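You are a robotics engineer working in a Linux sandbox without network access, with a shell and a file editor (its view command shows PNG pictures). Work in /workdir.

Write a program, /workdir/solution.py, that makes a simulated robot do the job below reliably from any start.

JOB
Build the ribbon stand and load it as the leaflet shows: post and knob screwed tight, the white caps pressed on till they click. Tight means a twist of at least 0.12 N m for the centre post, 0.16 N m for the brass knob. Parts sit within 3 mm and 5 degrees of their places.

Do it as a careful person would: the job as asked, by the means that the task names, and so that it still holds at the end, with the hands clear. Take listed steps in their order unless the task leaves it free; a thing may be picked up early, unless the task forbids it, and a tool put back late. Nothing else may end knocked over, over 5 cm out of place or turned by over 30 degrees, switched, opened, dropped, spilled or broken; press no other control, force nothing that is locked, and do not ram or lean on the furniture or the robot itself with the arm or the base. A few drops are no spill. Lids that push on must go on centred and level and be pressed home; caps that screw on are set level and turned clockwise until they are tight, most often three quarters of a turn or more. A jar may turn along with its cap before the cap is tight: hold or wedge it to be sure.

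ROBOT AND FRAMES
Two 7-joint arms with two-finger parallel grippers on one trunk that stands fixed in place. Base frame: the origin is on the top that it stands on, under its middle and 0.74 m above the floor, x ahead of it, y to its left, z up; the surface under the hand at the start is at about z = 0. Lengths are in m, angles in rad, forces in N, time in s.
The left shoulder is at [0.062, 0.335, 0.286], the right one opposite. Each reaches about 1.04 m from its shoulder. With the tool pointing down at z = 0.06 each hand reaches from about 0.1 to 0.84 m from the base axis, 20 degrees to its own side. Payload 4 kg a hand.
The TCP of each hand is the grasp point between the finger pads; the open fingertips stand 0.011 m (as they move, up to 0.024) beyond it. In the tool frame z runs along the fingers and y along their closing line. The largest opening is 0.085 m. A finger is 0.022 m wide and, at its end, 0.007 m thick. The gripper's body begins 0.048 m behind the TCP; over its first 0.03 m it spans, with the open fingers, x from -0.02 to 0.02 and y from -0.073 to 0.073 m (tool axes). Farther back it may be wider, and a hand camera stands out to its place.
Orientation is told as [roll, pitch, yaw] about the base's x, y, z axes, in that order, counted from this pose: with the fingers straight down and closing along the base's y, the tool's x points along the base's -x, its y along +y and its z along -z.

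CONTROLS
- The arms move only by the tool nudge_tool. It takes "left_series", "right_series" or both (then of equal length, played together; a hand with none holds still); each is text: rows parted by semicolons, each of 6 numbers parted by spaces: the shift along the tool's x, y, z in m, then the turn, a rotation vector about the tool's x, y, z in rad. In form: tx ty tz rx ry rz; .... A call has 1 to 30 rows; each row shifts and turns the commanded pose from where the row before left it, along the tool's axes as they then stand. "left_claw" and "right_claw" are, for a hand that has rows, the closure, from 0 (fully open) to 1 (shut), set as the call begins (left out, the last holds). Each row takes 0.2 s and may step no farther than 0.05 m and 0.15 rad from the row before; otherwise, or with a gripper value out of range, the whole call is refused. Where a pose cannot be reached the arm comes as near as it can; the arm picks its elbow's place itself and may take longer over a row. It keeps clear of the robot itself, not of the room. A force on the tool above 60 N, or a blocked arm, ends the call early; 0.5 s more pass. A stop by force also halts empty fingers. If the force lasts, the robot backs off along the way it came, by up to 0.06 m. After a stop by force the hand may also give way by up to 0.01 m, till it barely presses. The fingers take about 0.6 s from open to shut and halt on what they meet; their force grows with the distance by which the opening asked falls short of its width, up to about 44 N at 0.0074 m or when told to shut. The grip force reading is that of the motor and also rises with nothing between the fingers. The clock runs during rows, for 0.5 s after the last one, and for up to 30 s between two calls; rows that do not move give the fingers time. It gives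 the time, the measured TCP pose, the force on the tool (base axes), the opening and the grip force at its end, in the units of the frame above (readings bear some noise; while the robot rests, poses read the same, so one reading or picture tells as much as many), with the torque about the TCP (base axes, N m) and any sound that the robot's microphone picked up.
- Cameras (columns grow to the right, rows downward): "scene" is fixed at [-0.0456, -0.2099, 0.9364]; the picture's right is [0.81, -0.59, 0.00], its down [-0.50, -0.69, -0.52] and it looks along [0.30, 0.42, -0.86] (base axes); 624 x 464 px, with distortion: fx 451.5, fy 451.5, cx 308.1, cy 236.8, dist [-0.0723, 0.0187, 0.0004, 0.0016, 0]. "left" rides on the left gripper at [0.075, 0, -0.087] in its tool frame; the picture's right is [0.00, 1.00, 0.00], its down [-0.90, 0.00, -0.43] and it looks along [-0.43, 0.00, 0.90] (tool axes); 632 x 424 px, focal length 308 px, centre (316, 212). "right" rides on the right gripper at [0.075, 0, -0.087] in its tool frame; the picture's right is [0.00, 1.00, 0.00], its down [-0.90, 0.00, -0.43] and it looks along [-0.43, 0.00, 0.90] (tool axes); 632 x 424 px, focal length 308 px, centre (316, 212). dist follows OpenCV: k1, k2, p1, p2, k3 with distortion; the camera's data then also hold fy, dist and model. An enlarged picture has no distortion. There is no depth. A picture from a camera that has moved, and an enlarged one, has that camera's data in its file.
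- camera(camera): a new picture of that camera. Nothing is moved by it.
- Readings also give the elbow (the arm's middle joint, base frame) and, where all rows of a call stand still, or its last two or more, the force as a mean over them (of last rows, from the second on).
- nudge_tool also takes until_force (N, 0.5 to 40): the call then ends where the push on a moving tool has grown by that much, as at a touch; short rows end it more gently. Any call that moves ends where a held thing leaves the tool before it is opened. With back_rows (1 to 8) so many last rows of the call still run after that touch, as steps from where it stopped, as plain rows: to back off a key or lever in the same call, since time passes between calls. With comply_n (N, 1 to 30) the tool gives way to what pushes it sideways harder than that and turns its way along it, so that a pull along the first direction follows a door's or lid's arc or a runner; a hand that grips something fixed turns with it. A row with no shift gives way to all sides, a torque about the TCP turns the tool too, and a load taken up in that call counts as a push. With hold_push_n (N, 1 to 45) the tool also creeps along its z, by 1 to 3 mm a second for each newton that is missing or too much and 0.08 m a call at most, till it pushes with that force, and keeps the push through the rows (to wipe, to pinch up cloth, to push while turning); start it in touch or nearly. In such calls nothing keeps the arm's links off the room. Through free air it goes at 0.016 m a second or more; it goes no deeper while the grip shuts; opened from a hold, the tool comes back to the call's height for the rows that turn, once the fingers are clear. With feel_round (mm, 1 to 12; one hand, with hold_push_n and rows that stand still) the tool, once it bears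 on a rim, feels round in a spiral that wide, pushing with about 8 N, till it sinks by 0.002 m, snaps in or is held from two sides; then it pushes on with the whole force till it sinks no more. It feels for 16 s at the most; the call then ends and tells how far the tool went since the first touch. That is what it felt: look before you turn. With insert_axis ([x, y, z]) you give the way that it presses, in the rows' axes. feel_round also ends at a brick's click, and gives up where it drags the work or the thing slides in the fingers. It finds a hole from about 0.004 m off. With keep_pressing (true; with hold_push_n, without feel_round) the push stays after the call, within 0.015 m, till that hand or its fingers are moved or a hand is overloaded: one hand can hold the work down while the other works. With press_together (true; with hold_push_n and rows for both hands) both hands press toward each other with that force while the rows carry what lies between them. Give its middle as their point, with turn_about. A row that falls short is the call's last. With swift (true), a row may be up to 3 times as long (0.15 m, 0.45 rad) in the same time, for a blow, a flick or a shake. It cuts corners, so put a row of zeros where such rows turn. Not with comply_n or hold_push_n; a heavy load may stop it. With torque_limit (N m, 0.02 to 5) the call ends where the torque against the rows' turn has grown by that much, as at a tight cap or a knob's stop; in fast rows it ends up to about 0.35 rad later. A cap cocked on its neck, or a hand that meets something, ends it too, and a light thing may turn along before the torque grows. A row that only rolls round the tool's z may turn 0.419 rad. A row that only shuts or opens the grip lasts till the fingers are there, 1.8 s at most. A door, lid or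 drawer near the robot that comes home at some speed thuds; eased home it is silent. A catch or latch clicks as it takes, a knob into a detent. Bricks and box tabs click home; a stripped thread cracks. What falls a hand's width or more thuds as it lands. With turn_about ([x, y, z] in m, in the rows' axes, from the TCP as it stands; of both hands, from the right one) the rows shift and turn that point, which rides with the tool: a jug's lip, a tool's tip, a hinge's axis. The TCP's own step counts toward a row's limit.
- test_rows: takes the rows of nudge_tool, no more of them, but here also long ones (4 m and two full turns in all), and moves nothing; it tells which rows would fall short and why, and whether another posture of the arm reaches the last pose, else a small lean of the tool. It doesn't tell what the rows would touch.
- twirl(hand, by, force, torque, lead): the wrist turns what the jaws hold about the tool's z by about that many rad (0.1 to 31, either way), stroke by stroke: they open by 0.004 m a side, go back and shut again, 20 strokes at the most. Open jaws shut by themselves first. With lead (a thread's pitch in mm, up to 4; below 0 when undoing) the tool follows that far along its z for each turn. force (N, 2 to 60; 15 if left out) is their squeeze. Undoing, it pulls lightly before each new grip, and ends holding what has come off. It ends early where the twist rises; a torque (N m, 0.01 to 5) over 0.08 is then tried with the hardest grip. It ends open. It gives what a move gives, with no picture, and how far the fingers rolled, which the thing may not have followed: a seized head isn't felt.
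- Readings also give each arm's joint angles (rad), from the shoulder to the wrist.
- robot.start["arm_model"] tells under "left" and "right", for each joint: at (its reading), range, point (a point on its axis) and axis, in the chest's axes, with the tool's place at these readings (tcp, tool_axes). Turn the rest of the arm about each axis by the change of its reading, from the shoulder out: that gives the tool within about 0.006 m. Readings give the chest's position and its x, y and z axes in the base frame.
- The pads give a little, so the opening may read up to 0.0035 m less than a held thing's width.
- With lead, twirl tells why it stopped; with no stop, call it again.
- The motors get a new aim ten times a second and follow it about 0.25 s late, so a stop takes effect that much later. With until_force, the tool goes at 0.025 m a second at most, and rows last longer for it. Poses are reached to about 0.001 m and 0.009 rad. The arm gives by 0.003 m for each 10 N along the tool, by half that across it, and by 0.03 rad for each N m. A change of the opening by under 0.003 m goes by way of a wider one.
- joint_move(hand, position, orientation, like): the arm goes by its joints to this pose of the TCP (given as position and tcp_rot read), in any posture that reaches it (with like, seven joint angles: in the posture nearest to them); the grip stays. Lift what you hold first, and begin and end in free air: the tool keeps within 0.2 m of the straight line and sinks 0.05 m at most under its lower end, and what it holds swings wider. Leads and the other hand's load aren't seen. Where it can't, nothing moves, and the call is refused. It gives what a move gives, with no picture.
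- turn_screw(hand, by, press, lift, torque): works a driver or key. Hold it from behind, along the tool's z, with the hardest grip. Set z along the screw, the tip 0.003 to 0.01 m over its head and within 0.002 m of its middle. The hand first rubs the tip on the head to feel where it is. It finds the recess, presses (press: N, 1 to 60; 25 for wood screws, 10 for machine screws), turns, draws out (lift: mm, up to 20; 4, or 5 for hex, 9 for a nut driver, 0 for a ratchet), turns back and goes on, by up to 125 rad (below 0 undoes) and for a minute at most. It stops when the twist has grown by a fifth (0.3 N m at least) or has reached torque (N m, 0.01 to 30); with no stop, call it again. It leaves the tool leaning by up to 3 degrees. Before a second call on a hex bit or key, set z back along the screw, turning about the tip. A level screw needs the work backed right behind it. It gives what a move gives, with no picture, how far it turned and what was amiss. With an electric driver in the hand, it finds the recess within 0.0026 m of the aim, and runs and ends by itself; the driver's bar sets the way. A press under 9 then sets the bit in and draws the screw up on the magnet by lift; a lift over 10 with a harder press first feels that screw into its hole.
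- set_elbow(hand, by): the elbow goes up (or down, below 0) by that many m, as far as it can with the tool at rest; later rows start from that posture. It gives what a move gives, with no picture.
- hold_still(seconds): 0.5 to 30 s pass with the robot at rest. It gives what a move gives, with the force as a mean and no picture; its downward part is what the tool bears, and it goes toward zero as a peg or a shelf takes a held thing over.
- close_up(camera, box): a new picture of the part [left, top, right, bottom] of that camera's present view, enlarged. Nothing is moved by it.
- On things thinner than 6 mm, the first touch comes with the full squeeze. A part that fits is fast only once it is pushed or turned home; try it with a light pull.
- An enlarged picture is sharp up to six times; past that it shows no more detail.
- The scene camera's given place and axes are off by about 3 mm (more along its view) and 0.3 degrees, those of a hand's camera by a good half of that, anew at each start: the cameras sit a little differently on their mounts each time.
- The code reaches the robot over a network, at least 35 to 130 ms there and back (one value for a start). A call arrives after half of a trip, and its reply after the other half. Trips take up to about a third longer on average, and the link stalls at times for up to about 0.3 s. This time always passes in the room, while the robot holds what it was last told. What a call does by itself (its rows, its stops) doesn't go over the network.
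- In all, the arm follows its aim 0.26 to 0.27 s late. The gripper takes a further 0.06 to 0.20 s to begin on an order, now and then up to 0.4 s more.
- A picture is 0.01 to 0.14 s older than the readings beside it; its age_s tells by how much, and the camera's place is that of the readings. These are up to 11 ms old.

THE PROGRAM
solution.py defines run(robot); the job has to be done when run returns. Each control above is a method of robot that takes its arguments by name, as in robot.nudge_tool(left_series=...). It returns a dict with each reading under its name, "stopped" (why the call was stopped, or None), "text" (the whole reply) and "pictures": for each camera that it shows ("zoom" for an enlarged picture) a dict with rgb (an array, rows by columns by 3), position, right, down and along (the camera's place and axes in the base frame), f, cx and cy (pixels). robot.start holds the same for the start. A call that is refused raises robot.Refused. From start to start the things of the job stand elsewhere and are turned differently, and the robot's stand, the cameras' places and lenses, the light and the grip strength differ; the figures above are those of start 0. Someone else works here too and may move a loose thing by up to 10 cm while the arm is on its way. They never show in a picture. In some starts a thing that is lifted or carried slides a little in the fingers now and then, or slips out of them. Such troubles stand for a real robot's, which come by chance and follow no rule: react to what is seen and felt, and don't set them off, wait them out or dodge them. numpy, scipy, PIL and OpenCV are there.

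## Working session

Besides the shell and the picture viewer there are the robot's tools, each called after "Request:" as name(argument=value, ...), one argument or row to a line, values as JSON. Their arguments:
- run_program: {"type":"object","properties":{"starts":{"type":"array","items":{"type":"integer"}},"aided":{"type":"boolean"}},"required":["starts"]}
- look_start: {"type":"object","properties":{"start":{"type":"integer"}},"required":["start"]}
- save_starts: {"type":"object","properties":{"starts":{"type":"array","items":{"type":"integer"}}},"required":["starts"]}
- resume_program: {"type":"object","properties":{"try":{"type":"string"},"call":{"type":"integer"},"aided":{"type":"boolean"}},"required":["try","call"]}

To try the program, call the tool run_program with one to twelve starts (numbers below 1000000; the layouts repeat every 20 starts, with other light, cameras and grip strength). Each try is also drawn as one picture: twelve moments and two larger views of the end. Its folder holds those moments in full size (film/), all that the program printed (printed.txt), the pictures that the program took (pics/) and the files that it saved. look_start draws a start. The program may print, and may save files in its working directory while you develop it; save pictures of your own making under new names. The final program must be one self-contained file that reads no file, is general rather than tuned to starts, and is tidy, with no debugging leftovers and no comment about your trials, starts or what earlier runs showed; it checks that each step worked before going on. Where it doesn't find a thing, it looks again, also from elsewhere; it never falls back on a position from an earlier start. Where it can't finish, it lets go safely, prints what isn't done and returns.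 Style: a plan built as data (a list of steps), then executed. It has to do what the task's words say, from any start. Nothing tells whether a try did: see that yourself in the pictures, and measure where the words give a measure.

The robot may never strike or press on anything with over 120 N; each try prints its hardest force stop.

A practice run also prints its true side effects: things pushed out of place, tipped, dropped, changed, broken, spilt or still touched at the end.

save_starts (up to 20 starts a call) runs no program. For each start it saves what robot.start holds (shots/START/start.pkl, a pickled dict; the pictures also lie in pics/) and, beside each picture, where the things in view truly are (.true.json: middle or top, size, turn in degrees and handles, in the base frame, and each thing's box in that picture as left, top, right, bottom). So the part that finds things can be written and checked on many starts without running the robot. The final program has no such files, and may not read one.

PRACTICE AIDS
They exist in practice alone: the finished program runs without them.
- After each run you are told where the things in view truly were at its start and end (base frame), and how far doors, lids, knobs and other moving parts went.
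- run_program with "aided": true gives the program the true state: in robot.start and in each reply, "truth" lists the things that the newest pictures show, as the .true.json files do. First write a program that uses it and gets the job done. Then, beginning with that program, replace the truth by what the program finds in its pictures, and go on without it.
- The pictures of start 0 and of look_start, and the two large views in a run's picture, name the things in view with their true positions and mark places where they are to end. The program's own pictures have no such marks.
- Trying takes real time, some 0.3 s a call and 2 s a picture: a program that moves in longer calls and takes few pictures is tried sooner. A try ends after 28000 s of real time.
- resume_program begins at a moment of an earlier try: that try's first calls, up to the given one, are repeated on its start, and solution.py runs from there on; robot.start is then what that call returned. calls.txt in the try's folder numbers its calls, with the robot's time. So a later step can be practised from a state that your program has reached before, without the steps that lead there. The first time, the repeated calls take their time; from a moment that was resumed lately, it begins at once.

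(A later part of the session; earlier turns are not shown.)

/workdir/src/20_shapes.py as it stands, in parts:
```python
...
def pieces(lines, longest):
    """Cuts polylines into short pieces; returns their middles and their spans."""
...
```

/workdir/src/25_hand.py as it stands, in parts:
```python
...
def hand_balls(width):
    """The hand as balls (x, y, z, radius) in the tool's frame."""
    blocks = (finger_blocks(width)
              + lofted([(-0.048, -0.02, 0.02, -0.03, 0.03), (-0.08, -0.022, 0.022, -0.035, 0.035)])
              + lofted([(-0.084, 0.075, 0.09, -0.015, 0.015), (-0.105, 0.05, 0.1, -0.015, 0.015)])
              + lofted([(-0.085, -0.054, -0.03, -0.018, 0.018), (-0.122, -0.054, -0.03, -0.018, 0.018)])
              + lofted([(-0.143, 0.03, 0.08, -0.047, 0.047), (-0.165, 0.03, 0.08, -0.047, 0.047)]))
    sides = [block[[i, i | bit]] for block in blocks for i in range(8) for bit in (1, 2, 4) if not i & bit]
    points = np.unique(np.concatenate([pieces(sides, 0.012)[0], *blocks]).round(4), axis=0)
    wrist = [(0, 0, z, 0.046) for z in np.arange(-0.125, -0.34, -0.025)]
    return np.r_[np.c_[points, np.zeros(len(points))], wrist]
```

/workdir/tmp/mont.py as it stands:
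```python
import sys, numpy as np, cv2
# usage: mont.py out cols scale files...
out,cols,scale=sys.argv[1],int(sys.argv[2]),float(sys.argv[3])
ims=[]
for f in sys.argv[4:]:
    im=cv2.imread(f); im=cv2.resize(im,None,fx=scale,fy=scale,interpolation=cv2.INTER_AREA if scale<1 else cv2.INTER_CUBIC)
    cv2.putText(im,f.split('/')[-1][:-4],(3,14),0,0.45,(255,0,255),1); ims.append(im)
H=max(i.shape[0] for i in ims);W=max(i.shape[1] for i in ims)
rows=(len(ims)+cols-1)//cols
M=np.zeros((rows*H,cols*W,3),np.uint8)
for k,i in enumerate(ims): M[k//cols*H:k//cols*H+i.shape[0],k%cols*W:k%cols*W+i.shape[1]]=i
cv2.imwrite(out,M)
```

```bash
cd /workdir && cat src/50* src/55*
```

```text
# ---------------------------------------------------------------- the arms

UPPER_ARM, FOREARM, HAND_LENGTH = 0.4208, 0.3143, 0.3095
HIGHEST = 0.3               # the TCP stays at or below this height


class Arm:
    def __init__(self, robot, side):
        self.robot, self.side, self.sign = robot, side, 1 if side == 'left' else -1
        self.reply = robot.start
        chest = Pose(np.array(robot.start['chest position']), np.array(robot.start['chest axes']).T)
        first, second = robot.start['arm_model'][side]['point'][:2]
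        self.shoulder = chest.world(at_height(first, second[2]))
        self.rest = Pose(at_height(self.shoulder, 0.28) + [0.2, 0.24 * self.sign, 0], attitude(0.))
        self.lens = Lens(np.full(3, 150, np.float32))
        self.part = self.held = None        # what it holds, and that part's pose in the tool's frame
        self.clicked = False

    def reading(self, name):
        return np.array(self.reply[f'{self.side}_{name}'], float)

    @property
    def pose(self):
        return Pose(self.reading('position'), Rotation.from_euler('xyz', self.reading('tcp_rot')).as_matrix() @ DOWN)

    @property
    def width(self):
        return round(float(self.reading('gripper_width')), 3)

    def balls(self):
        hand = hand_balls(self.width)
        return hand if self.part is None else np.r_[hand, self.part.balls(self.held)]

    def joints(self, pose, roll_limit=2.75):
        """Joint angles that give this pose with the elbow up, or None where that would be strained."""
        wrist = pose.world([0, 0, -HAND_LENGTH]) - self.shoulder
        reach, swing = np.linalg.norm(wrist), heading_of(wrist)
        if not 0.255 < reach < 0.715 or abs(swing) > 2.2:
            return None
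        elbow = np.arccos((reach ** 2 - UPPER_ARM ** 2 - FOREARM ** 2) / (2 * UPPER_ARM * FOREARM))
        lift = np.arccos(wrist[2] / reach) - np.arctan2(FOREARM * np.sin(elbow), UPPER_ARM + FOREARM * np.cos(elbow))
        hand = (turn(UP * swing) @ turn([0, lift + elbow, 0])).T @ pose.R
        twist, bend, roll = heading_of(hand[:, 2]), np.arccos(min(hand[2, 2], 1)), -heading_of(hand[2])
        if not 0.35 < bend < 1.95 or abs(twist) > 1.9 or abs(roll) > roll_limit:
            return None
        return np.array([-self.sign * swing, lift, 0, elbow, self.sign * twist, bend, self.sign * roll])

    def strain(self, pose):
        """A cost for working near the arm's limits; infinite beyond them."""
        joints = self.joints(pose)
        return np.inf if joints is None else 0.1 * (joints[6] / 2.75) ** 4 + 0.3 * max(0, 1 - joints[3])

    # -- moving

    def call(self, control, **arguments):
        self.reply = getattr(self.robot, control)(**arguments)
        self.clicked |= any(sound in str(self.reply.get('heard')) for sound in ('snap', 'click'))
        return self.reply['stopped']

    def send(self, rows, width=None, **options):
        if width is not None:
            options[self.side + '_claw'] = float(np.clip(1 - width / OPEN, 0, 1))
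        for first in range(0, len(rows), 30):
            series = ';'.join(' '.join(f'{x:.6f}' for x in row) for row in rows[first:first + 30])
            stopped = self.call('nudge_tool', **{self.side + '_series': series}, **options)
            if stopped:
                return stopped
        return None

    def follow(self, poses, width=None):
        """Moves through free air, in straight lines from pose to pose."""
        rows, last = [], self.pose
        for pose in poses:
            shift, spin = pose.p - last.p, rotvec_of(last.R.T @ pose.R)
            count = int(max(np.linalg.norm(shift) / 0.045, np.linalg.norm(spin) / 0.145)) + 1
            rows += [np.r_[shift @ last.R @ turn(spin * i / count), spin] / count for i in range(count)]
            last = pose
        stopped = self.send(rows, width)
        if stopped or np.linalg.norm(self.pose.p - last.p) > 0.015:
            raise Mishap(stopped or 'the hand fell short of its aim')

    def shift(self, by):
        self.follow([self.pose.shifted(by)])

    def settle(self, goal, point=(0, 0, 0), within=0.0004):
        """Brings a point of the tool's frame to where it is at the goal, closely as seen from above."""
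        if np.linalg.norm(rotvec_of(self.pose.R.T @ goal.R)) > 0.01:
            self.follow([goal])
        for _ in range(6):
            error = goal.world(point) - self.pose.world(point)
            if np.hypot(*error[:2]) < within and abs(error[2]) < 0.002:
                break
            self.shift(error if np.linalg.norm(error) > 0.002 else 0.8 * at_height(error, 0))

    def lower(self, depth, force, step=0.0015):
        """Goes straight down; tells whether it touched something on the way."""
        count = int(max(depth, 0) / step) + 1
        row = np.r_[-UP @ self.pose.R * depth / count, 0, 0, 0]
        return bool(self.send([row] * count, until_force=force))

    def set_fingers(self, width):
        self.send([np.zeros(6)], width)

    def swing_to(self, pose):
        """Goes by the joints, which also restores the plain posture that joints() describes."""
        self.call('joint_move', hand=self.side, position=pose.p.tolist(), like=self.joints(pose).tolist(),
                  orientation=Rotation.from_matrix(pose.R @ DOWN).as_euler('xyz').tolist())

    def route(self, goal, blocks, balls):
        """Poses that lead to the goal, no higher than is needed to clear the blocks; or None."""
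        start = self.pose
        ends = [np.array([0.3, pose.p[1], pose.p[2]]) for pose in (start, goal)]
        spin = wrapped(goal.heading - start.heading)
        for via, by in product(([], ends[:1], ends[1:], ends), (spin, spin - np.copysign(2 * np.pi, spin))):
            poses = self.lifted(self.track(start, via, goal, by), blocks, balls)
            if poses:
                return poses + [goal]
        return None

    @staticmethod
    def track(start, via, goal, by):
        """Closely spaced poses from start to goal, with the heading changing by that angle."""
        corners = np.array([start.p, *via, goal.p])
        gone = np.r_[0, np.cumsum(apart(corners[1:], corners[:-1]) + 1e-6)]
        tip = rotvec_of(start.R.T @ turn(-UP * by) @ goal.R)
        count = int(max(gone[-1] / 0.025, np.hypot(by, np.linalg.norm(tip)) / 0.13)) + 2
        return [Pose(np.array([np.interp(t * gone[-1], gone, axis) for axis in corners.T]),
                     turn(UP * by * t) @ start.R @ turn(tip * t)) for t in np.linspace(0, 1, count)]

    def lifted(self, poses, blocks, balls):
        """The same poses, each raised until it is clear and within reach; None if one cannot be."""
        margin = np.minimum.reduce([gaps(end.shifted(0.03 * UP), balls, blocks) - 0.004
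                                    for end in (poses[0], poses[-1])]).clip(max=0.018)
        roll, heights = self.reading('joint angles')[6], []
        for pose in poses:
            for z in np.arange(pose.p[2], max(HIGHEST, pose.p[2]) + 0.005, 0.01):
                raised = Pose(at_height(pose.p, z), pose.R)
                joints = self.joints(raised, np.pi)
                if joints is not None and (gaps(raised, balls, blocks) >= margin).all():
                    break
            else:
                return None
            before, roll = roll, roll + wrapped(joints[6] - roll)
            if heights and abs(roll) > max(2.85, abs(before) + 0.02):
                return None
            heights.append(z)
        places = np.array([pose.p for pose in poses])
        steps_off = np.abs(np.subtract.outer(range(len(poses)), range(len(poses))))
        sloped = (np.array(heights) - 0.02 * steps_off).max(1)
        hilltop = np.minimum(np.maximum.accumulate(sloped), np.maximum.accumulate(sloped[::-1])[::-1])
        return [Pose(at_height(place, z), pose.R) for place, z, pose in zip(places, hilltop, poses)]

    # -- looking

    def picture(self, data):
        return Picture(data, self.lens, [self.pose.world(block) for block in finger_blocks(self.width)])

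    def look(self):
        return self.picture(self.robot.camera(camera=self.side)['pictures'][self.side])

    def zoom(self, points, border):
        """An enlarged picture of these points with a border round them."""
        first = self.robot.start['pictures'][self.side]
        size = np.array(first['rgb'].shape[1::-1])
        seen = self.pose.carrying(CAMERA).local(points)
        depth = np.maximum(seen[:, 2:], 0.04)
        low, high = (size / 2 + first['f'] * (seen[:, :2] + side * border) / depth for side in (-1, 1))
        box = np.r_[np.clip(low.min(0), 0, size - 40), np.clip(high.max(0), 40, size)]
        data = self.robot.close_up(camera=self.side, box=box.astype(int).tolist())['pictures']['zoom']
        shrink = min(1., 4500 * depth.mean() / data['f'])
        rgb = cv2.resize(np.asarray(data['rgb'], np.uint8), None, fx=shrink, fy=shrink, interpolation=cv2.INTER_AREA)
        return self.picture({**data, 'rgb': rgb, **{key: data[key] * shrink for key in ('f', 'cx', 'cy')}})


# ---------------------------------------------------------------- choosing grasps

SPINS = np.arange(24) * np.pi / 12
LEANS = (0., 0.2, -0.2, 0.35, -0.35, 0.52, -0.52, 0.65, -0.65, 0.785, -0.785)
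FINGER_ROOM = 0.011         # by how much the fingers open wider than a part


class Grasp(NamedTuple):
    cost: float
    arm: Arm
    pose: Pose              # of the hand
    held: Pose              # of the part, in the tool's frame
    put_down: float = None  # the tilt at which the part must be put down for a better grasp


def slant_of(held):
    """The hand's lean once the part that it holds is upright."""
    return np.arctan2(held.R[0, 2], -held.R[2, 2])


def opening_for(part):
    return round(part.kind.width + FINGER_ROOM, 3)


def hand_on(part, lying, R, floor, put_down):
    """The pose of a hand with axes R on the part, the part's pose in it, and the length that the pads hold."""
    shape, axis = part.shape, lying.R[:, 2]
    grip = lying.world([0.027 * (shape is PLATE), 0, part.kind.grip - shape.height / 2])
    squaring = turn(np.cross(R[:, 1], axis) * (axis @ R[:, 1]))
    squared = Pose(grip + squaring @ (lying.p - grip), squaring @ lying.R)
    floors = [(UP, floor + 0.002)]
    if put_down is not None:
        up = R @ attitude(0., slant_of(Pose(grip, R.T @ squared.R)) + put_down)[2]
        floors.append((up, squared.p @ up - half_height(shape, up @ squared.R) + 0.001))
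    tip = grip + 0.007 * R[:, 2]
    for up, level in floors:
        tip = tip + up * max(0, level + 0.011 * abs(R[:, 0] @ up) - tip @ up)
    stout = shape.levels[shape.radii > 0.85 * shape.radius] - squared.local(grip)[2]
    x, _, z = Pose(tip, R).local(grip + np.arange(stout.min(), stout.max(), 0.0005)[:, None] * squared.R[:, 2]).T
    pose = Pose(tip - fingertip(part.kind.width) * R[:, 2], R)
    return pose, pose.inverse().carrying(squared), 0.0005 * ((np.abs(x) < 0.011) & (z < 0)).sum()


def grasps(arm, part, blocks, put_down=None):
    """The ways to take the part so that it can be mounted, or else be put down at that tilt."""
    axis, found = part.pose.R[:, 2], []
    if part.shape is PLATE:
        arms = [Pose(part.pose.p, part.pose.R @ turn(UP * a)) for a in RING_HEADINGS.values()]
        ways = [(lying, heading_of(lying.R[:, 0]) + flip) for lying in arms for flip in (0, np.pi)]
    else:
        ways = [(part.pose, heading_of(axis) + spin) for spin in SPINS]
    for lying, heading in ways:
        tilt = np.arctan2(-axis @ toward(heading), axis[2])
        askew = abs(axis @ toward(heading + np.pi / 2))
        for lean in (tilt, *LEANS[abs(tilt) < 0.05:]):
            lean = lean * (abs(lean) > 0.05)
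            after = abs(wrapped(lean - tilt + (put_down or 0)))
            if askew > 0.5 or abs(lean) > 0.8 or after > (part.kind.slant if put_down is None else 0.85):
                continue
            for floor in (0, MAT_TOP, floor_under(part.pose.p, blocks)):
                pose, held, hold = hand_on(part, lying, attitude(heading, lean), floor, put_down)
                cost = arm.strain(pose) + arm.strain(pose.shifted(0.05 * UP)) if hold > 0.0035 else np.inf
                if cost < np.inf:
                    cost += crowding(pose, hand_balls(opening_for(part)), blocks)
                if cost < np.inf:
                    cost += (0.5 * (abs(lean) + after) + 5 * max(0, askew - 0.04) + 60 * max(0, 0.012 - hold)
                             + 0.04 * abs(wrapped(heading - arm.pose.heading)))
                    found.append(Grasp(cost, arm, pose, held, put_down))
                    break
    return sorted(found, key=lambda grasp: grasp.cost)


def best_placing(arm, part, held, targets, rise, blocks, heading):
    """(cost, hand's pose) for the easiest of the part's target poses, each given with a cost of its own."""
    best = np.inf, None
    for cost, target in targets:
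        pose = target.carrying(held.inverse())
        cost += 0.04 * abs(wrapped(pose.heading - heading))
        if cost < best[0]:
            cost += arm.strain(pose) + arm.strain(pose.shifted(rise * UP))
        if cost < best[0]:
            cost += crowding(pose, hand_balls(opening_for(part)), blocks)
        if cost < best[0]:
            best = cost, pose
    return best
```

```bash
cd /workdir && cat src/60* dev/wrap.py dev/build.sh dev/vis.py
```

```text
# ---------------------------------------------------------------- doing the job

ATTEMPTS = 6


class Job:
    def __init__(self, robot):
        self.arms = self.left, self.right = Arm(robot, 'left'), Arm(robot, 'right')
        self.scene = Scene([arm.shoulder for arm in self.arms])
        self.arm = None         # the arm at work; the other one is at rest

    # -- getting about

    def blocks(self, arm, without=None):
        other = self.right if arm is self.left else self.left
        middle, span = (other.rest.p + other.shoulder) / 2, (other.rest.p - other.shoulder) / 2
        return np.r_[self.scene.blocks(without), [Block(*middle[:2], 2., 0.11, heading_of(span), np.hypot(*span[:2]))]]

    def use(self, arm):
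        if self.arm not in (arm, None):
            self.travel(self.arm.rest)
        self.arm = arm

    def travel(self, goal, width=None, without=None):
        arm = self.arm
        balls = arm.balls() if width in (None, arm.width) else np.r_[arm.balls(), hand_balls(width)]
        route = arm.route(goal, self.blocks(arm, without or arm.part), balls)
        if route is None:
            raise Mishap('there is no free way for the hand')
        arm.follow(route, width)

    def viewpoint(self, arm, point, depth, earlier=(), heading=None, part=None):
        """(cost, pose) for an open hand that sees the point from that depth, and from a new side."""
        heading = arm.pose.heading if heading is None else heading
        blocks, options = self.blocks(arm), []
        for spin, lean, x, y, back in product(wrapped(SPINS[::2]), (0, 0.4, -0.4), (0.01, 0.06), (0.07, -0.07),
                                              (0, 0.05, 0.1, 0.15)):
            R = attitude(heading + spin, lean)
            pose = Pose(point - R @ [x, y, depth + back], R)
            way = unit(pose.world(CAMERA.p) - point)
            alike = sum(max(0, way @ unit(picture.camera.p - point) - 0.8) for picture in earlier)
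            options.append((0.2 * abs(spin) + 0.5 * abs(lean) + 4 * back + 6 * alike + 3 * max(0, 0.8 - way[2])
                            + 0.3 * np.linalg.norm(pose.p - arm.pose.p), pose))
        for cost, pose in sorted(options, key=lambda option: option[0]):
            if (pose.p[2] <= HIGHEST and arm.joints(pose, 2.6) is not None
                    and gaps(pose, hand_balls(OPEN), blocks).min() > 0.02
                    and in_sight(pose.world(CAMERA.p), point + 0.005 * UP, self.sight_blocks(arm, point))):
                return cost, pose
        return np.inf, None

    def sight_blocks(self, arm, point):
        """What could hide a thing at this point, grown so that all of a small thing stays in view."""
        blocks = self.blocks(arm)
        away = distances(at_height(point, 0), blocks)[0]
        blocks[:, 3] += np.clip(away - 0.015, 0, 0.012)
        return blocks[away > 0.002]

    def go_and_see(self, point, depth, earlier=(), heading=None):
        _, pose = self.viewpoint(self.arm, point, depth, earlier, heading)
        if pose is None:
            raise Mishap('the place cannot be seen')
        self.travel(pose, OPEN)

    # -- finding things

    def sweep(self, middle, x, z):
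        """Pictures of the whole table from above; both arms end at rest."""
        pictures = []
        for arm in (self.right, self.left):
            for count in range(4):
                y = middle + 0.14 * (arm.sign * count - (arm is self.right))
                pose = Pose(np.array([x, y, z]), attitude(np.pi / 2))
                if arm.joints(pose, 3.) is not None:
                    arm.follow([pose]) if abs(wrapped(arm.pose.heading - np.pi / 2)) < 0.1 else arm.swing_to(pose)
                    pictures.append(arm.look())
            arm.follow([arm.rest])
        return pictures

    def survey(self):
        middle = (self.left.pose.p[1] + self.right.pose.p[1]) / 2
        pictures = []
        for x, offset in ((0.32, 0.), (0.38, -0.07), (0.26, 0.05)):
            pictures += self.sweep(middle + offset, x, HIGHEST)
            for arm in self.arms:
                arm.lens.balance([picture for picture in pictures if picture.lens is arm.lens])
            try:
                self.scene.find_fixtures(pictures, [TopView(picture) for picture in pictures])
                break
            except Mishap as mishap:
                print(f'Looking again, as {mishap}.')
        else:
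            raise Mishap('the workplace was not recognised')
        for arm in (self.right, self.left):
            self.use(arm)
            self.calibrate()
        views = [TopView(picture) for picture in pictures]
        self.scene.find_parts(pictures, views)
        self.scene.find_clutter(views)

    def calibrate(self):
        """Learns how the camera sits on the hand, and just where the base is, from all round its rings."""
        arm, rough, pictures = self.arm, self.scene.base, []
        outward = heading_of(rough.p - arm.shoulder)
        for spin, depth in ((-2.2, 0.09), (-0.8, 0.2), (0.6, 0.09), (2., 0.17)):
            self.go_and_see(rough.p, depth, pictures, outward - arm.sign * spin)
            pictures.append(arm.look())

        def base_for(x):
            arm.lens.error = Pose(0.002 * x[:3], turn(0.004 * x[3:6]))
            return Pose(rough.p + [*0.005 * x[6:8], 0], turn(UP * 0.02 * x[8]) @ rough.R)

        x = np.zeros(9)
        start = [best_fit(RINGS, [rough], [p], grid(0.001, 0.007, 0.007, 0.004), 0.0007, FLAT_SLACK).pose
                 for p in pictures]
        for reach in (0.001, 0.001, 0.0007):
            outlines = [Outline(RINGS, pose, picture) for pose, picture in zip(start, pictures)]
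            edges = [outline.nearest_edges(reach) for outline in outlines]
            x = least_squares(lambda x: np.concatenate([0.3 * x] + [o.misfit(base_for(x), *e) / 0.0003
                                                                    for o, e in zip(outlines, edges)]),
                              x, loss='soft_l1').x
            start = [base_for(x)] * len(pictures)
        self.scene.base = base_for(x)

    def inspect(self, part, guesses, spread):
        """The best fit near these guesses in close pictures from two sides."""
        point, pictures = guesses[0].p, []
        depth = 0.07 + max(part.shape.height / 2, part.shape.radius)
        if self.viewpoint(self.arm, point, depth)[0] > 0.7:
            self.use(min(self.arms, key=lambda arm: self.viewpoint(arm, point, depth)[0] + 0.4 * (arm is not self.arm)))
        ends = np.concatenate([guess.world(np.outer([-0.5, 0.5], UP * part.shape.height)) for guess in guesses])
        for _ in range(2):
            self.go_and_see(point, depth, pictures)
            pictures.append(self.arm.zoom(ends, part.shape.radius + spread + 0.005))
        rough = best_fit(part.shape, guesses, pictures, grid(0.0025, spread, spread, 0.005), 0.0012, FREE_SLACK, keep=6)
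        return refined(part.shape, rough.pose, pictures, FREE_SLACK, 0.001)

    def measure(self, part, guesses):
        """Looks closely for the part near these guesses; tells whether it is there."""
        fit = self.inspect(part, guesses, 0.0125)
        part.pose = fit.pose if fit.share > SEEN else None
        if part.pose is not None and part.kind.reversible and fit.pose.R[2, 2] < 0:
            part.pose = Pose(fit.pose.p, fit.pose.R @ turn([np.pi, 0, 0]))
        return part.pose is not None

    def locate(self, part, last_seen):
        """Finds the part: where it is thought to be, then round there, then all over the table."""
        if part.pose is not None:
            last_seen = part.pose.p
            standing = part.shape.height > 0.05 and part.pose.R[2, 2] > 0.9
            if self.measure(part, [part.pose] + ([] if standing else self.scene.resting_poses(part, last_seen))):
                return
        areas = [np.array([x, self.scene.base.p[1] + y, 0.02]) for x in (0.17, 0.43) for y in np.arange(-0.55, 0.4, 0.18)]
        tried = []
        for area in [at_height(last_seen, 0.02)] + sorted(areas, key=lambda a: apart(a, last_seen)):
            self.use(min(self.arms, key=lambda arm: self.viewpoint(arm, area, 0.2)[0] + (arm is not self.arm)))
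            if self.viewpoint(self.arm, area, 0.2)[1] is None:
                continue
            self.go_and_see(area, 0.2)
            for place in self.scene.sightings([TopView(self.arm.look())], part.colour, min(part.shape.radius, 0.03))[:2]:
                if all(apart(place, other) > 0.01 for other in tried):
                    tried.append(place)
                    if self.measure(part, self.scene.resting_poses(part, place)):
                        return
        raise Mishap(f'the {part.name} was not found')

    # -- fetching

    def seat(self, step, part):
        """The part's pose when mounted."""
        return self.scene.base.carrying(Pose(SEATS[step.seat] + UP * (step.foot + part.shape.height / 2), np.eye(3)))

    def mounting(self, arm, step, part, held, heading):
        """(cost, pose) of the hand that has the part on its seat, or as near as the peg lets it."""
        seat = self.seat(step, part)
        spins = heading_of(seat.R[:, 0]) + (SPINS[::8] if part.shape is PLATE else SPINS)
        targets = [(0., pose) for pose in turned(seat.p, spins)]
        if step.how == 'slide_on':
            lift = step.entry - step.foot - part.shape.height / 2 - held.p[2] - 0.044
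            targets += [(1.5, pose) for pose in turned(seat.p + UP * lift, spins) if lift > 0]
        return best_placing(arm, part, held, targets, step.entry - step.foot + 0.015, self.blocks(arm, part), heading)

    def putting_down(self, arm, part, held, tilt, heading):
        """(cost, pose) of the hand that rests the part, at that tilt, on a free spot of the mat."""
        blocks = self.blocks(arm, part)
        spots = self.scene.mat.world(grid(0.04, 0.08, 0.32)) * [1, 1, 0] + UP * MAT_TOP
        room = distances(spots, blocks[blocks[:, 2] > 0.015]).min(1)
        costs = 0.1 / room.clip(0.001, 0.15) + np.abs(apart(spots, arm.shoulder) - 0.42)
        R = attitude(0., slant_of(held) + tilt) @ held.R
        lift = UP * half_height(part.shape, R[:, 2])
        targets = [(costs[i], Pose(spots[i] + lift + 0.001 * UP, turn(UP * spin) @ R))
                   for i in costs.argsort()[:8] if room[i] > part.shape.radius + 0.01 for spin in SPINS[::2]]
        return best_placing(arm, part, held, targets, 0.04, blocks, heading)

    def choose_grasp(self, step, part):
        """The easiest grasp that mounts the part, or else one that brings it nearer to upright."""
        upside_down = part.pose.R[2, 2] < -0.5
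        for tilts in ([None], [0.], [np.pi / 2, -np.pi / 2], [np.pi] * int(upside_down)):
            best = Grasp(np.inf, None, None, None)
            for arm, tilt in product(sorted(self.arms, key=lambda arm: arm is not self.arm), tilts):
                change, slants = 0.5 * (arm is not self.arm), set()
                for grasp in grasps(arm, part, self.blocks(arm, part), tilt) if change < best.cost else []:
                    slant = round(slant_of(grasp.held), 1), part.shape is PLATE and grasp.held.p[0] > 0
                    if grasp.cost + change < best.cost and slant not in slants:
                        slants.add(slant)
                        cost, _ = (self.mounting(arm, step, part, grasp.held, grasp.pose.heading) if tilt is None else
                                   self.putting_down(arm, part, grasp.held, tilt, grasp.pose.heading))
                        best = min(best, grasp._replace(cost=grasp.cost + change + cost), key=lambda g: g.cost)
            if best.cost < np.inf:
                return best
        raise Mishap(f'the hands cannot get at the {part.name}')

    def picture_of(self, part, pose, border):
        ends = pose.world(np.outer([-0.5, 0.5], UP * part.shape.height))
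        return self.arm.zoom(ends, part.shape.radius + border)

    def pick_up(self, part, grasp):
        self.use(grasp.arm)
        arm = self.arm
        tip = grasp.pose.world([0, 0, fingertip(part.kind.width)])
        over = part.block().top + 0.018 - tip[2]
        self.travel(grasp.pose.shifted(UP * over), opening_for(part))
        arm.settle(grasp.pose.shifted(UP * (over - 0.004)), within=0.0007)
        still = refined(part.shape, part.pose, [self.picture_of(part, part.pose, 0.01)], FLAT_SLACK * [1, 1, 0.2, 0, 0, 1])
        if still.share < 0.8 * SEEN or apart(still.pose.p, part.pose.p) > 0.002:
            raise Mishap(f'the {part.name} is no longer where it was seen')
        if arm.lower(arm.pose.p[2] - grasp.pose.p[2] - 0.003, 5., 0.004):
            raise Mishap(f'a finger met something beside the {part.name}')
        arm.settle(grasp.pose, within=0.0007)
        arm.set_fingers(0.)
        if abs(arm.width - part.kind.width) > 0.0045:
            raise Mishap(f'the fingers did not close squarely on the {part.name}')
        arm.part, arm.held = part, grasp.held.shifted((grasp.pose.p - arm.pose.p) @ arm.pose.R * [1, 0, 1])
        blocks = self.blocks(arm, part)
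        beneath = (distances(at_height(part.pose.p, 0), blocks)[0] < 0.001) & (blocks[:, 2] < 0.15)
        arm.shift(UP * (blocks[beneath, 2].max() + 0.015 - self.foot()[2]))

    def foot(self):
        """Where the lowest point of the held part is, under the middle of its foot."""
        part, pose = self.arm.part, self.arm.pose.carrying(self.arm.held)
        return at_height(pose.world(-UP * part.shape.height / 2), pose.p[2] - half_height(part.shape, pose.R[:, 2]))

    def check_grip(self):
        """Measures how the part sits in the fingers."""
        arm, part = self.arm, self.arm.part
        if arm.width < part.kind.width - 0.006:
            raise Mishap(f'the {part.name} slipped out of the fingers')
        expected = arm.pose.carrying(arm.held)
        picture = self.picture_of(part, expected, 0.01)
        slack = np.array([0.002, 0.0003, 0.0006, 0.02, 0.05, 0.02])
        fit = best_fit(part.shape, [expected], [picture], grid(0.0005, 0.002) @ arm.pose.R.T, 0.0006, slack, arm.pose.R)
        arm.held = arm.pose.inverse().carrying(fit.pose)

    def let_go(self):
        arm, part = self.arm, self.arm.part
        part.pose = arm.pose.carrying(arm.held)
        arm.set_fingers(opening_for(part))
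        arm.part = arm.held = None
        arm.shift(UP * (part.block().top + 0.015 - arm.pose.world([0, 0, fingertip(arm.width)])[2]))

    def put_down(self, tilt):
        arm = self.arm
        _, pose = self.putting_down(arm, arm.part, arm.held, tilt, arm.pose.heading)
        if pose is None:
            raise Mishap('there is no free spot on the mat')
        self.travel(pose.shifted(0.02 * UP))
        arm.lower(0.026, 2.5, 0.0012)
        arm.shift(0.0005 * UP)
        self.let_go()

    def fetch(self, step, part, last_seen):
        """Ends with the part in a hand, held so that it can be mounted."""
        for _ in range(ATTEMPTS):
            self.locate(part, last_seen)
            grasp = self.choose_grasp(step, part)
            self.pick_up(part, grasp)
            if grasp.put_down is None:
                return
            self.put_down(grasp.put_down)
        raise Mishap(f'the {part.name} could not be stood upright')

    # -- mounting

    def engage(self, step, short_by, force):
        """Lowers the held part onto its seat until its foot is at most short_by from its end."""
        arm, part = self.arm, self.arm.part
        entry, end = BASE_TOP + step.entry, BASE_TOP + step.foot

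        def lined_up(gap):
            _, seated = self.mounting(arm, step, part, arm.held, arm.pose.heading)
            if seated is None:
                raise Mishap(f'the {part.name} sits too crooked in the fingers')
            foot = arm.held.world(-UP * part.shape.height / 2)
            return seated.shifted(UP * (entry + gap - seated.world(foot)[2])), foot, seated.world(foot)[2]

        self.travel(lined_up(0.02)[0])
        for offset in [np.zeros(3), *(0.0012 * toward(SPINS[::6])), *(0.002 * toward(SPINS[2::4]))]:
            self.check_grip()
            above, foot, lowest = lined_up(0.004)
            if abs(wrapped(above.heading - arm.pose.heading)) > 0.3:
                self.travel(above.shifted(0.016 * UP))
            arm.settle(above.shifted(offset), foot)
            for _ in range(5):
                before = self.foot()[2]
                if entry - 0.012 < before and lowest < entry - 0.03:
                    touched = arm.lower(before - entry + 0.014, force)
                elif before > lowest + 0.016 and before <= entry - 0.012:
                    touched = arm.lower(before - lowest - 0.008, 2 * force, 0.004)
                else:
                    arm.lower(before - lowest + 0.003 * (lowest < end + 0.001), force, 0.0012)
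                    touched = True
                if self.foot()[2] < lowest + short_by and touched:
                    return
                if touched and (self.foot()[2] > entry - 0.003 or self.foot()[2] > before - 0.0005):
                    break
                if touched:
                    arm.shift(0.00015 * arm.reading('contact_force'))
            arm.shift(UP * (entry + 0.006 - self.foot()[2]))
        raise Mishap(f'the {part.name} does not go onto its seat')

    def push_home(self, step):
        self.engage(step, 0.002, 3.)
        self.let_go()

    def slide_on(self, step):
        self.engage(step, 0.003, 3.)
        self.let_go()

    def click_on(self, step):
        arm = self.arm
        arm.clicked = False
        self.engage(step, 0.005, 3.)
        if not arm.clicked or self.foot()[2] > BASE_TOP + step.foot + 0.0005:
            arm.lower(0.006, 7., 0.001)
        self.let_go()

    def screw_on(self, step):
        arm, part = self.arm, self.arm.part
        self.engage(step, 0.008, 3.)
        part.pose = arm.pose.carrying(arm.held)
        arm.set_fingers(opening_for(part))
        arm.part = arm.held = None
        arm.settle(Pose(at_height(self.scene.base.p, arm.pose.p[2]), attitude(arm.pose.heading)))
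        for _ in range(5):
            stopped = arm.call('twirl', hand=arm.side, by=31., force=20., torque=step.torque, lead=THREAD_PITCH)
            if stopped:
                break
        arm.shift(UP * (part.block().top + 0.015 + fingertip(arm.width) - arm.pose.p[2]))
        if 'rose to the torque' not in str(stopped):
            raise Mishap(f'the {part.name} did not come tight ({stopped})')

    def confirm(self, step, part):
        seat = self.seat(step, part)
        part.pose = seat
        fit = self.inspect(part, [seat], 0.005)
        part.pose, part.mounted = fit.pose, True

    def recover(self):
        """Frees the hand after a mishap."""
        arm = self.arm
        if arm.part is not None and arm.width > arm.part.kind.width - 0.006:
            self.put_down(0.)
            return
        if arm.part is not None:
            arm.part.pose = None
        arm.part = arm.held = None
        arm.set_fingers(min(OPEN, arm.width + FINGER_ROOM))
        arm.shift(UP * min(0.06, HIGHEST - arm.pose.p[2]))

    def carry_out(self, step):
        part = next(p for p in self.scene.parts if p.name == f'{step.colour} {step.kind}' and not p.mounted)
        for _ in range(ATTEMPTS):
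            try:
                self.fetch(step, part, self.arm.pose.p)
                getattr(self, step.how)(step)
                self.confirm(step, part)
                return
            except Mishap as mishap:
                print(f'Trying the {part.name} again, as {mishap}.')
                self.recover()
        raise Mishap(f'the {part.name} could not be mounted')


def run(robot):
    job = Job(robot)
    job.survey()
    for step in PLAN:
        job.carry_out(step)
    job.travel(job.arm.rest)

# ======================= DEV WRAPPER (not part of the solution) =======================
import time as _t, pickle as _pk, os as _os, traceback as _tb, sys as _sys
cv2.setNumThreads(1)
np.set_printoptions(precision=4,suppress=True,linewidth=200)
_LOG=open('log.txt','w'); _S={'clock':0,'n':0,'k':0,'depth':0,'job':None,'t0':_t.time()}
def _log(*a): _LOG.write('%4d %6.1f '%(_S['n'],_S['clock'])+' '.join(str(x) for x in a)+'\n'); _LOG.flush()
_print=print
def print(*a): _log('PRINT',*a); _print(*[str(x)[:170] for x in a])
def _ps(p):
    if p is None: return 'None'
    return '%s ax%s'%(p.p.round(4),p.R[:,2].round(3))
def _hp(p): return 'None' if p is None else '%s h%.2f l%.2f'%(p.p.round(4),wrapped(p.heading),p.lean)
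def _pic(p): return dict(rgb=cv2.imencode('.png',p.rgb)[1],f=p.f,centre=p.centre,given=tuple(p.given),error=tuple(p.lens.error),grey=p.lens.grey,clear=cv2.imencode('.png',p.clear)[1])
def _shape(s): return [k for k,v in globals().items() if v is s][0]
def _wrapfit(name):
    f=globals()[name]
    def g(shape,start,pictures,*a,**k):
        _S['depth']+=1
        try: r=f(shape,start,pictures,*a,**k)
        finally: _S['depth']-=1
        fr=_sys._getframe(1); who=fr.f_code.co_name
        if _S['depth']==0 and not who.startswith('find_'):
            who+='<'+fr.f_back.f_code.co_name
            g0=start[0] if isinstance(start,list) else start; _S['k']+=1
            _log('  fit',_S['k'],who,_shape(shape),_ps(r.pose),'share %.2f sup %.3f'%(r.share,r.support),'d',((r.pose.p-g0.p)*1000).round(1))
            arm=_S['job'].arm
            _FITS.append(dict(k=_S['k'],who=who,shape=_shape(shape),guess=tuple(g0),pose=tuple(r.pose),share=r.share,pics=[_pic(p) for p in pictures],tool=tuple(arm.pose),width=arm.width,step=_S.get('step')))
        return r
    globals()[name]=g
_FITS=[]
for _n in ('best_fit','refined'): _wrapfit(_n)
def _wrap(cls,name,after=None,before=None):
    f=getattr(cls,name)
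    def g(self,*a,**k):
        if before: _log(before(self,*a,**k))
        r=f(self,*a,**k)
        if after: _log(after(self,r,*a,**k))
        return r
    setattr(cls,name,g)
def _state(a): return '%s %s w%.4f F%s M%s q%s'%(a.side,_hp(a.pose),a.reading('gripper_width'),a.reading('contact_force'),a.reading('moment'),a.reading('joint angles').round(2))
def _step(s,step): _S['step']=tuple(step); _save(s); return '=== %s  cpu %.0f real %.0f'%(tuple(step),_t.process_time(),_t.time()-_S['t0'])
_STATES={}
def _save(j):
    _STATES[_S['n']]=dict(step=_S.get('step'),base=tuple(j.scene.base),mat=tuple(j.scene.mat),fixed=[tuple(b) for b in j.scene.fixed],parts=[(None if p.pose is None else tuple(p.pose),p.mounted) for p in j.scene.parts],lens=[(a.lens.grey,tuple(a.lens.error)) for a in j.arms],arm=j.arm.side)
_wrap(Job,'carry_out',before=_step)
_wrap(Job,'survey',lambda s,r:'\n'.join('   %s %s'%(p.name,_ps(p.pose)) for p in s.scene.parts)+'\n   blocks %d'%len(s.scene.fixed))
_wrap(Job,'calibrate',lambda s,r:'calib %s %s %s base %s yaw %.4f'%(s.arm.side,s.arm.lens.error.p*1000,rotvec_of(s.arm.lens.error.R)*1000,s.scene.base.p,heading_of(s.scene.base.R[:,0])))
_wrap(Job,'choose_grasp',lambda s,r,*a:' grasp %s cost %.2f %s held %s slant %.2f put %s'%(r.arm.side,r.cost,_hp(r.pose),r.held.p,slant_of(r.held),r.put_down))
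_wrap(Job,'check_grip',lambda s,r,*a:' held now %s'%_ps(s.arm.held),lambda s,*a:' held was %s w %.4f'%(_ps(s.arm.held),s.arm.reading('gripper_width')))
_wrap(Job,'travel',lambda s,r,g,*a,**k:'    travel %s err %s'%(_state(s.arm),((s.arm.pose.p-g.p)*1000).round(1)))
_wrap(Arm,'settle',lambda s,r,g,point=(0,0,0),**k:'    settle err %s rot %s'%(((s.pose.world(point)-g.world(point))*1000).round(1),(rotvec_of(s.pose.R@g.R.T)*1000).round()))
_wrap(Arm,'lower',lambda s,r,*a,**k:'   lower %s -> %s %s F%s foot %s'%(np.round(a,4),r,s.pose.p,s.reading('contact_force'),None if s.part is None else _S['job'].foot()))
_wrap(Arm,'set_fingers',lambda s,r,w:'    fingers %.3f -> %.4f %s N F%s %s'%(w,s.reading('gripper_width'),s.reading('grip_force'),s.reading('contact_force'),s.pose.p))
_init=Job.__init__
def _jinit(s,r): _init(s,r); _S['job']=s
Job.__init__=_jinit
class _Robot:
    def __init__(s,r): s._r=r; s.start=r.start; s.Refused=r.Refused
    def __getattr__(s,name):
        def f(**k):
            _S['n']+=1
            r=getattr(s._r,name)(**k)
            if 'clock' in r: _S['clock']=r['clock']
            if r.get('heard'): _log('HEARD',r['heard'])
            if r.get('stopped') and not ('until_force' in k and 'force on the tool changed' in r['stopped']): _log('STOPPED',name,r['stopped'])
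            if name=='twirl': _log('TWIRL',k,r.get('fingers rolled'),r.get('strokes'),r[k['hand']+'_position'],r[k['hand']+'_tcp_rot'])
            if r.get('truth'): _S['truth']=r['truth']
            return r
        return f
def _restore(j):
    st=_pk.load(open(_RESUME[0]+'/states.pkl','rb'))[_RESUME[1]]; _S['n']=_RESUME[1]
    j.scene.base,j.scene.mat=Pose(*st['base']),Pose(*st['mat']); j.scene.fixed=[Block(*b) for b in st['fixed']]
    for p,(pose,m) in zip(j.scene.parts,st['parts']): p.pose,p.mounted=(None if pose is None else Pose(*pose)),m
    for a,(g,e) in zip(j.arms,st['lens']): a.lens.grey,a.lens.error=g,Pose(*e)
    j.arm=getattr(j,st['arm']); del PLAN[:sum(p.mounted for p in j.scene.parts)]
_run=run
_RESUME=None
def run(robot):
    if _RESUME: Job.survey=_restore
    try: _run(_Robot(robot))
    except BaseException: _log(_tb.format_exc()); _print(_tb.format_exc()[-500:])
    finally:
        _log('END cpu %.0f real %.0f'%(_t.process_time(),_t.time()-_S['t0']))
        _pk.dump(_FITS,open('fits.pkl','wb')); _pk.dump(_STATES,open('states.pkl','wb'))
#!/bin/bash
# build.sh [final] [extra python line]
cd /workdir
if [ "$1" = final ]; then cat src/*.py > solution.py; else cat src/*.py dev/wrap.py > solution.py; [ -n "$1" ] && echo "$1" >> solution.py; fi
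python -c "compile(open('/workdir/solution.py').read(),'s','exec')" && wc -l solution.py
import sys,pickle,glob,time
exec(''.join(open(f).read() for f in sorted(glob.glob('/workdir/src/*.py'))))
sys.path.insert(0,'/workdir/dev')
from util import tile
def survey(f):
    D=pickle.load(open(f,'rb')); L={s:Lens(np.full(3,150,np.float32)) for s in('left','right')}
    P=[Picture(d['pic'],L[d['side']],[Pose(d['p'],d['R']).world(b) for b in finger_blocks(0.085)]) for d in D]
    for l in L.values(): l.balance([p for p in P if p.lens is l])
    T=list({(t['name'],tuple(t['centre'])):t for d in D for t in d['truth']}.values())
    return P,T
def overlay(shape,pose,pic,size=200,half=None,text=''):
    o=Outline(shape,pose,pic); c=pic.pixels(pose.p); half=(half or 1.3*np.linalg.norm(o.points,axis=1).max())*o.scale; k=size/2/half
    M=np.array([[k,0,size/2-k*c[0]],[0,k,size/2-k*c[1]]]); im=cv2.warpAffine(pic.rgb,M,(size,size),flags=cv2.INTER_CUBIC)
    for q,l in zip(o.pixels*k+M[:,2],o.lengths):
        x,y=np.round(q).astype(int)
        if l>0 and 0<=x<size and 0<=y<size: im[y,x]=(0,255,0) if size<250 else (255,0,255)
    cv2.putText(im,text,(2,11),0,0.38,(255,255,0),1); return im
```

```bash
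cd /workdir && python - <<'E'
s=open('src/25_hand.py').read()
s=s.replace("    points = np.unique(np.concatenate([pieces(sides, 0.012)[0], *blocks]).round(4), axis=0)\n","    palm = np.linspace([-0.02, 0, -0.048], [0.02, 0, -0.048], 5)\n    points = np.unique(np.concatenate([pieces(sides, 0.012)[0], *blocks, palm]).round(4), axis=0)\n")
open('src/25_hand.py','w').write(s)
E
dev/build.sh "del PLAN[7:]"
```

```text
1448 solution.py
```

Request:
run_program(
  starts=[0],
  aided=true,
)

```text
start 0: the program ran to its end; ended at 14 s after 9 calls; force stops 1, the hardest at 61 N; side effects: none; picture: runs/016_start0/film.png
truly, at the start (base frame, m): stand peg middle [0.42, 0.57, 0.076], turned -90.0 degrees; stand peg middle [0.42, 0.52, 0.076], turned -90.0 degrees; stand peg middle [0.42, 0.47, 0.076], turned -90.0 degrees; ribbon spool middle [0.342, 0.0, 0.02], turned 41.0 degrees; ribbon spool middle [0.413, -0.188, 0.013], turned 110.0 degrees; ribbon spool middle [0.113, 0.113, 0.013], turned -123.0 degrees; tape roll middle [0.351, -0.081, 0.02], turned -26.0 degrees; tape roll middle [0.198, 0.007, 0.02], turned 32.0 degrees; tape roll middle [0.546, -0.036, 0.013], turned 14.0 degrees; twine bobbin middle [0.34, 0.083, 0.02], turned 11.0 degrees; twine bobbin middle [0.428, -0.015, 0.02], turned 34.0 degrees; twine bobbin middle [0.436, 0.096, 0.02], turned -146.0 degrees; top plate middle [0.289, 0.532, 0.027], turned -80.0 degrees; centre post middle [0.42, 0.415, 0.066], turned -90.0 degrees; peg cap middle [0.504, 0.555, 0.01], turned 176.0 degrees; peg cap middle [0.353, 0.419, 0.017], turned -42.0 degrees
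truly, at the end (base frame, m): stand peg middle [0.42, 0.57, 0.076], turned -90.0 degrees; stand peg middle [0.42, 0.52, 0.076], turned -90.0 degrees; stand peg middle [0.42, 0.47, 0.076], turned -90.0 degrees; ribbon spool middle [0.342, 0.0, 0.02], turned 41.0 degrees; ribbon spool middle [0.413, -0.188, 0.013], turned 110.0 degrees; ribbon spool middle [0.113, 0.113, 0.013], turned -123.0 degrees; tape roll middle [0.351, -0.081, 0.02], turned -26.0 degrees; tape roll middle [0.198, 0.007, 0.02], turned 32.0 degrees; tape roll middle [0.546, -0.036, 0.013], turned 14.0 degrees; twine bobbin middle [0.34, 0.083, 0.02], turned 11.0 degrees; twine bobbin middle [0.428, -0.015, 0.02], turned 34.0 degrees; twine bobbin middle [0.436, 0.096, 0.02], turned -146.0 degrees; top plate middle [0.289, 0.532, 0.027], turned -80.0 degrees; centre post middle [0.42, 0.415, 0.066], turned -90.0 degrees; peg cap middle [0.504, 0.555, 0.01], turned 176.0 degrees; peg cap middle [0.353, 0.419, 0.017], turned -42.0 degrees
survey
    pictures += self.sweep(middle + offset, x, HIGHEST)
                ~~~~~~~~~~^^^^^^^^^^^^^^^^^^^^^^^^^^^^^
  File "solution.py", line 1050, in sweep
    arm.follow([arm.rest])
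    ~~~~~~~~~~^^^^^^^^^^^^
  File "solution.py", line 793, in follow
    raise Mishap(stopped or 'the hand fell short of its aim')
<run_path>.Mishap: stopped in row 11 (right hand): the force on the tool passed its limit at 61 N (the readings are from after the stop); the commanded pose is now the measured one
```

View /workdir/runs/016_start0/film.png

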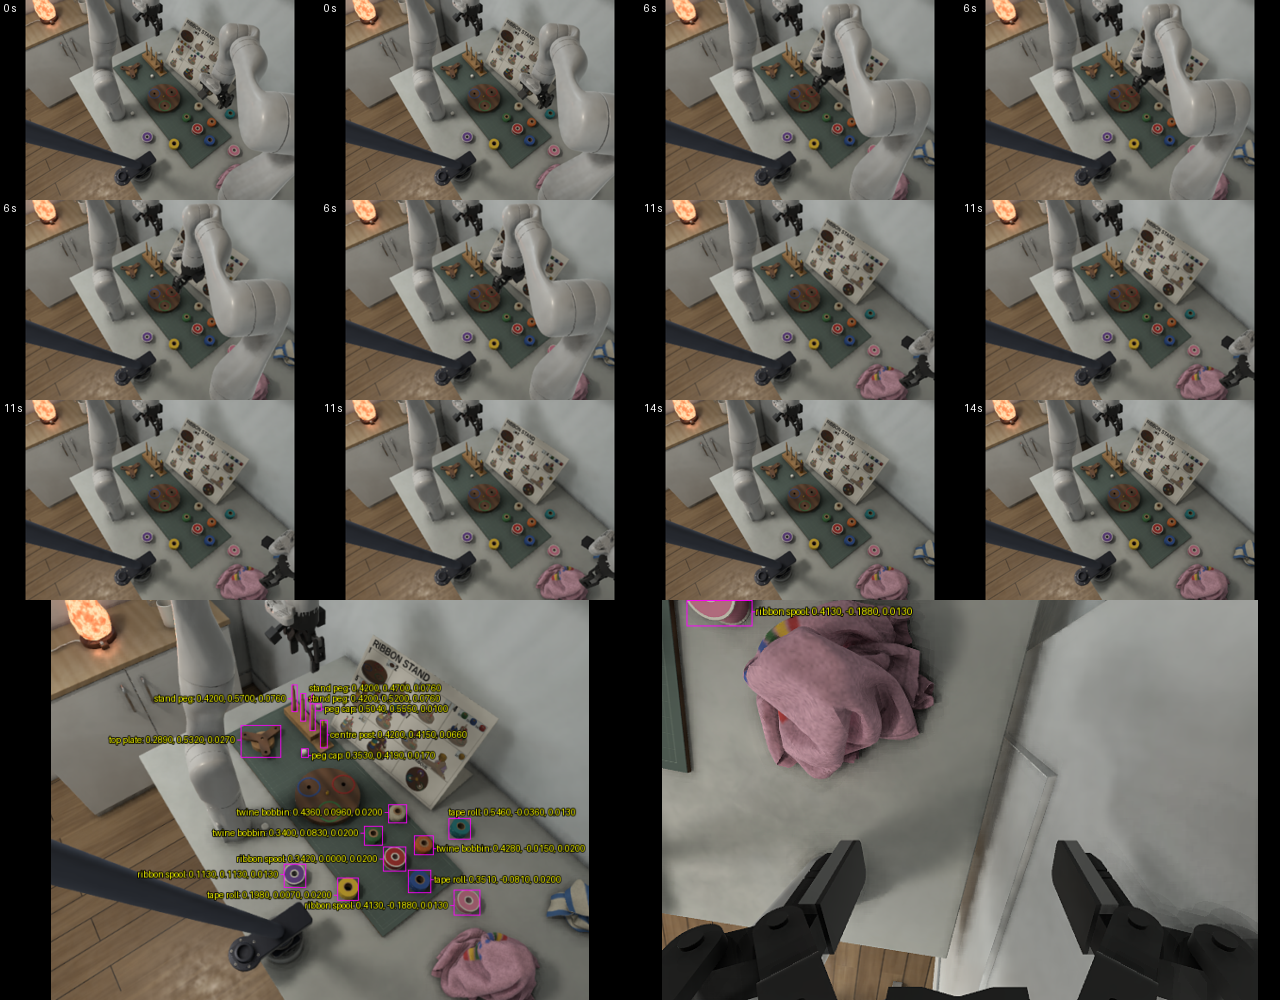

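```bash
cd /workdir && cut -c1-260 runs/016_start0/calls.txt; ls runs/016_start0 runs/016_start0/film
```

```text
1 6.0 s joint_move
2 6.0 s camera
3 7.4 s nudge_tool
4 7.5 s camera
5 9.7 s nudge_tool
6 9.8 s camera
7 11.2 s nudge_tool
8 11.2 s camera
9 14.2 s nudge_tool
runs/016_start0:
calls.txt
film
film.png
fits.pkl
log.txt
pics
printed.txt
solution.py
states.pkl

runs/016_start0/film:
00_0s.png
01_0s.png
02_6s.png
03_6s.png
04_6s.png
05_6s.png
06_11s.png
07_11s.png
08_11s.png
09_11s.png
10_14s.png
11_14s.png
```

```bash
cd /workdir && ls shots/0/pics && python tmp/mont.py tmp/m.png 5 0.62 $(for i in $(seq 0 19); do ls shots/$i/pics/*scene.png; done) && cat dev/util.py
```

```text
000_left.json
000_left.png
000_left.true.json
000_right.json
000_right.png
000_right.true.json
000_scene.json
000_scene.png
000_scene.true.json
import json, numpy as np, cv2, glob
def load(f):
    f=f[:-4] if f.endswith('.png') else f
    p=json.load(open(f+'.json'))
    for k in ('position','right','down','along','dist'):
        if k in p: p[k]=np.array(p[k],float)
    p['rgb']=cv2.imread(f+'.png')[...,::-1].copy(); p['file']=f; return p
def proj(p,X):
    d=np.asarray(X)-p['position']; x=d@p['right']/(d@p['along']); y=d@p['down']/(d@p['along'])
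    if 'dist' in p:
        k1,k2,p1,p2,k3=p['dist']; r2=x*x+y*y; s=1+k1*r2+k2*r2*r2
        x,y=x*s+2*p1*x*y+p2*(r2+2*x*x), y*s+p1*(r2+2*y*y)+2*p2*x*y
    return np.stack([x*p['f']+p['cx'],y*p['f']+p['cy']],-1)
def plane(p,uv,z):
    uv=np.asarray(uv,float); d=p['along']+((uv[...,:1]-p['cx'])*p['right']+(uv[...,1:]-p['cy'])*p['down'])/p['f']
    return p['position']+d*((z-p['position'][2])/d[...,2:])
def ortho(p,c,half,z,res=0.0005):
    g=np.arange(-half,half,res); Y,X=np.meshgrid(c[1]-g,c[0]-g)
    uv=(proj(p,np.stack([X,Y,X*0+z],-1))-0.5).astype(np.float32)
    return cv2.remap(p['rgb'],uv[...,0],uv[...,1],cv2.INTER_LINEAR)
def tile(ims,cols,out='/workdir/tmp/m.png'):
    H=max(i.shape[0] for i in ims);W=max(i.shape[1] for i in ims)
    M=np.zeros(((len(ims)+cols-1)//cols*H,cols*W,3),np.uint8)
    for k,i in enumerate(ims): M[k//cols*H:k//cols*H+i.shape[0],k%cols*W:k%cols*W+i.shape[1]]=i
    cv2.imwrite(out,M[...,::-1])
def tri(obs):
    A=np.zeros((3,3));b=np.zeros(3)
    for p,(u,v) in obs:
        d=p['along']+((u-p['cx'])*p['right']+(v-p['cy'])*p['down'])/p['f']; d/=np.linalg.norm(d)
        M=np.eye(3)-np.outer(d,d); A+=M; b+=M@p['position']
    return np.linalg.solve(A,b)
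np.set_printoptions(precision=4,suppress=True,linewidth=160)
```

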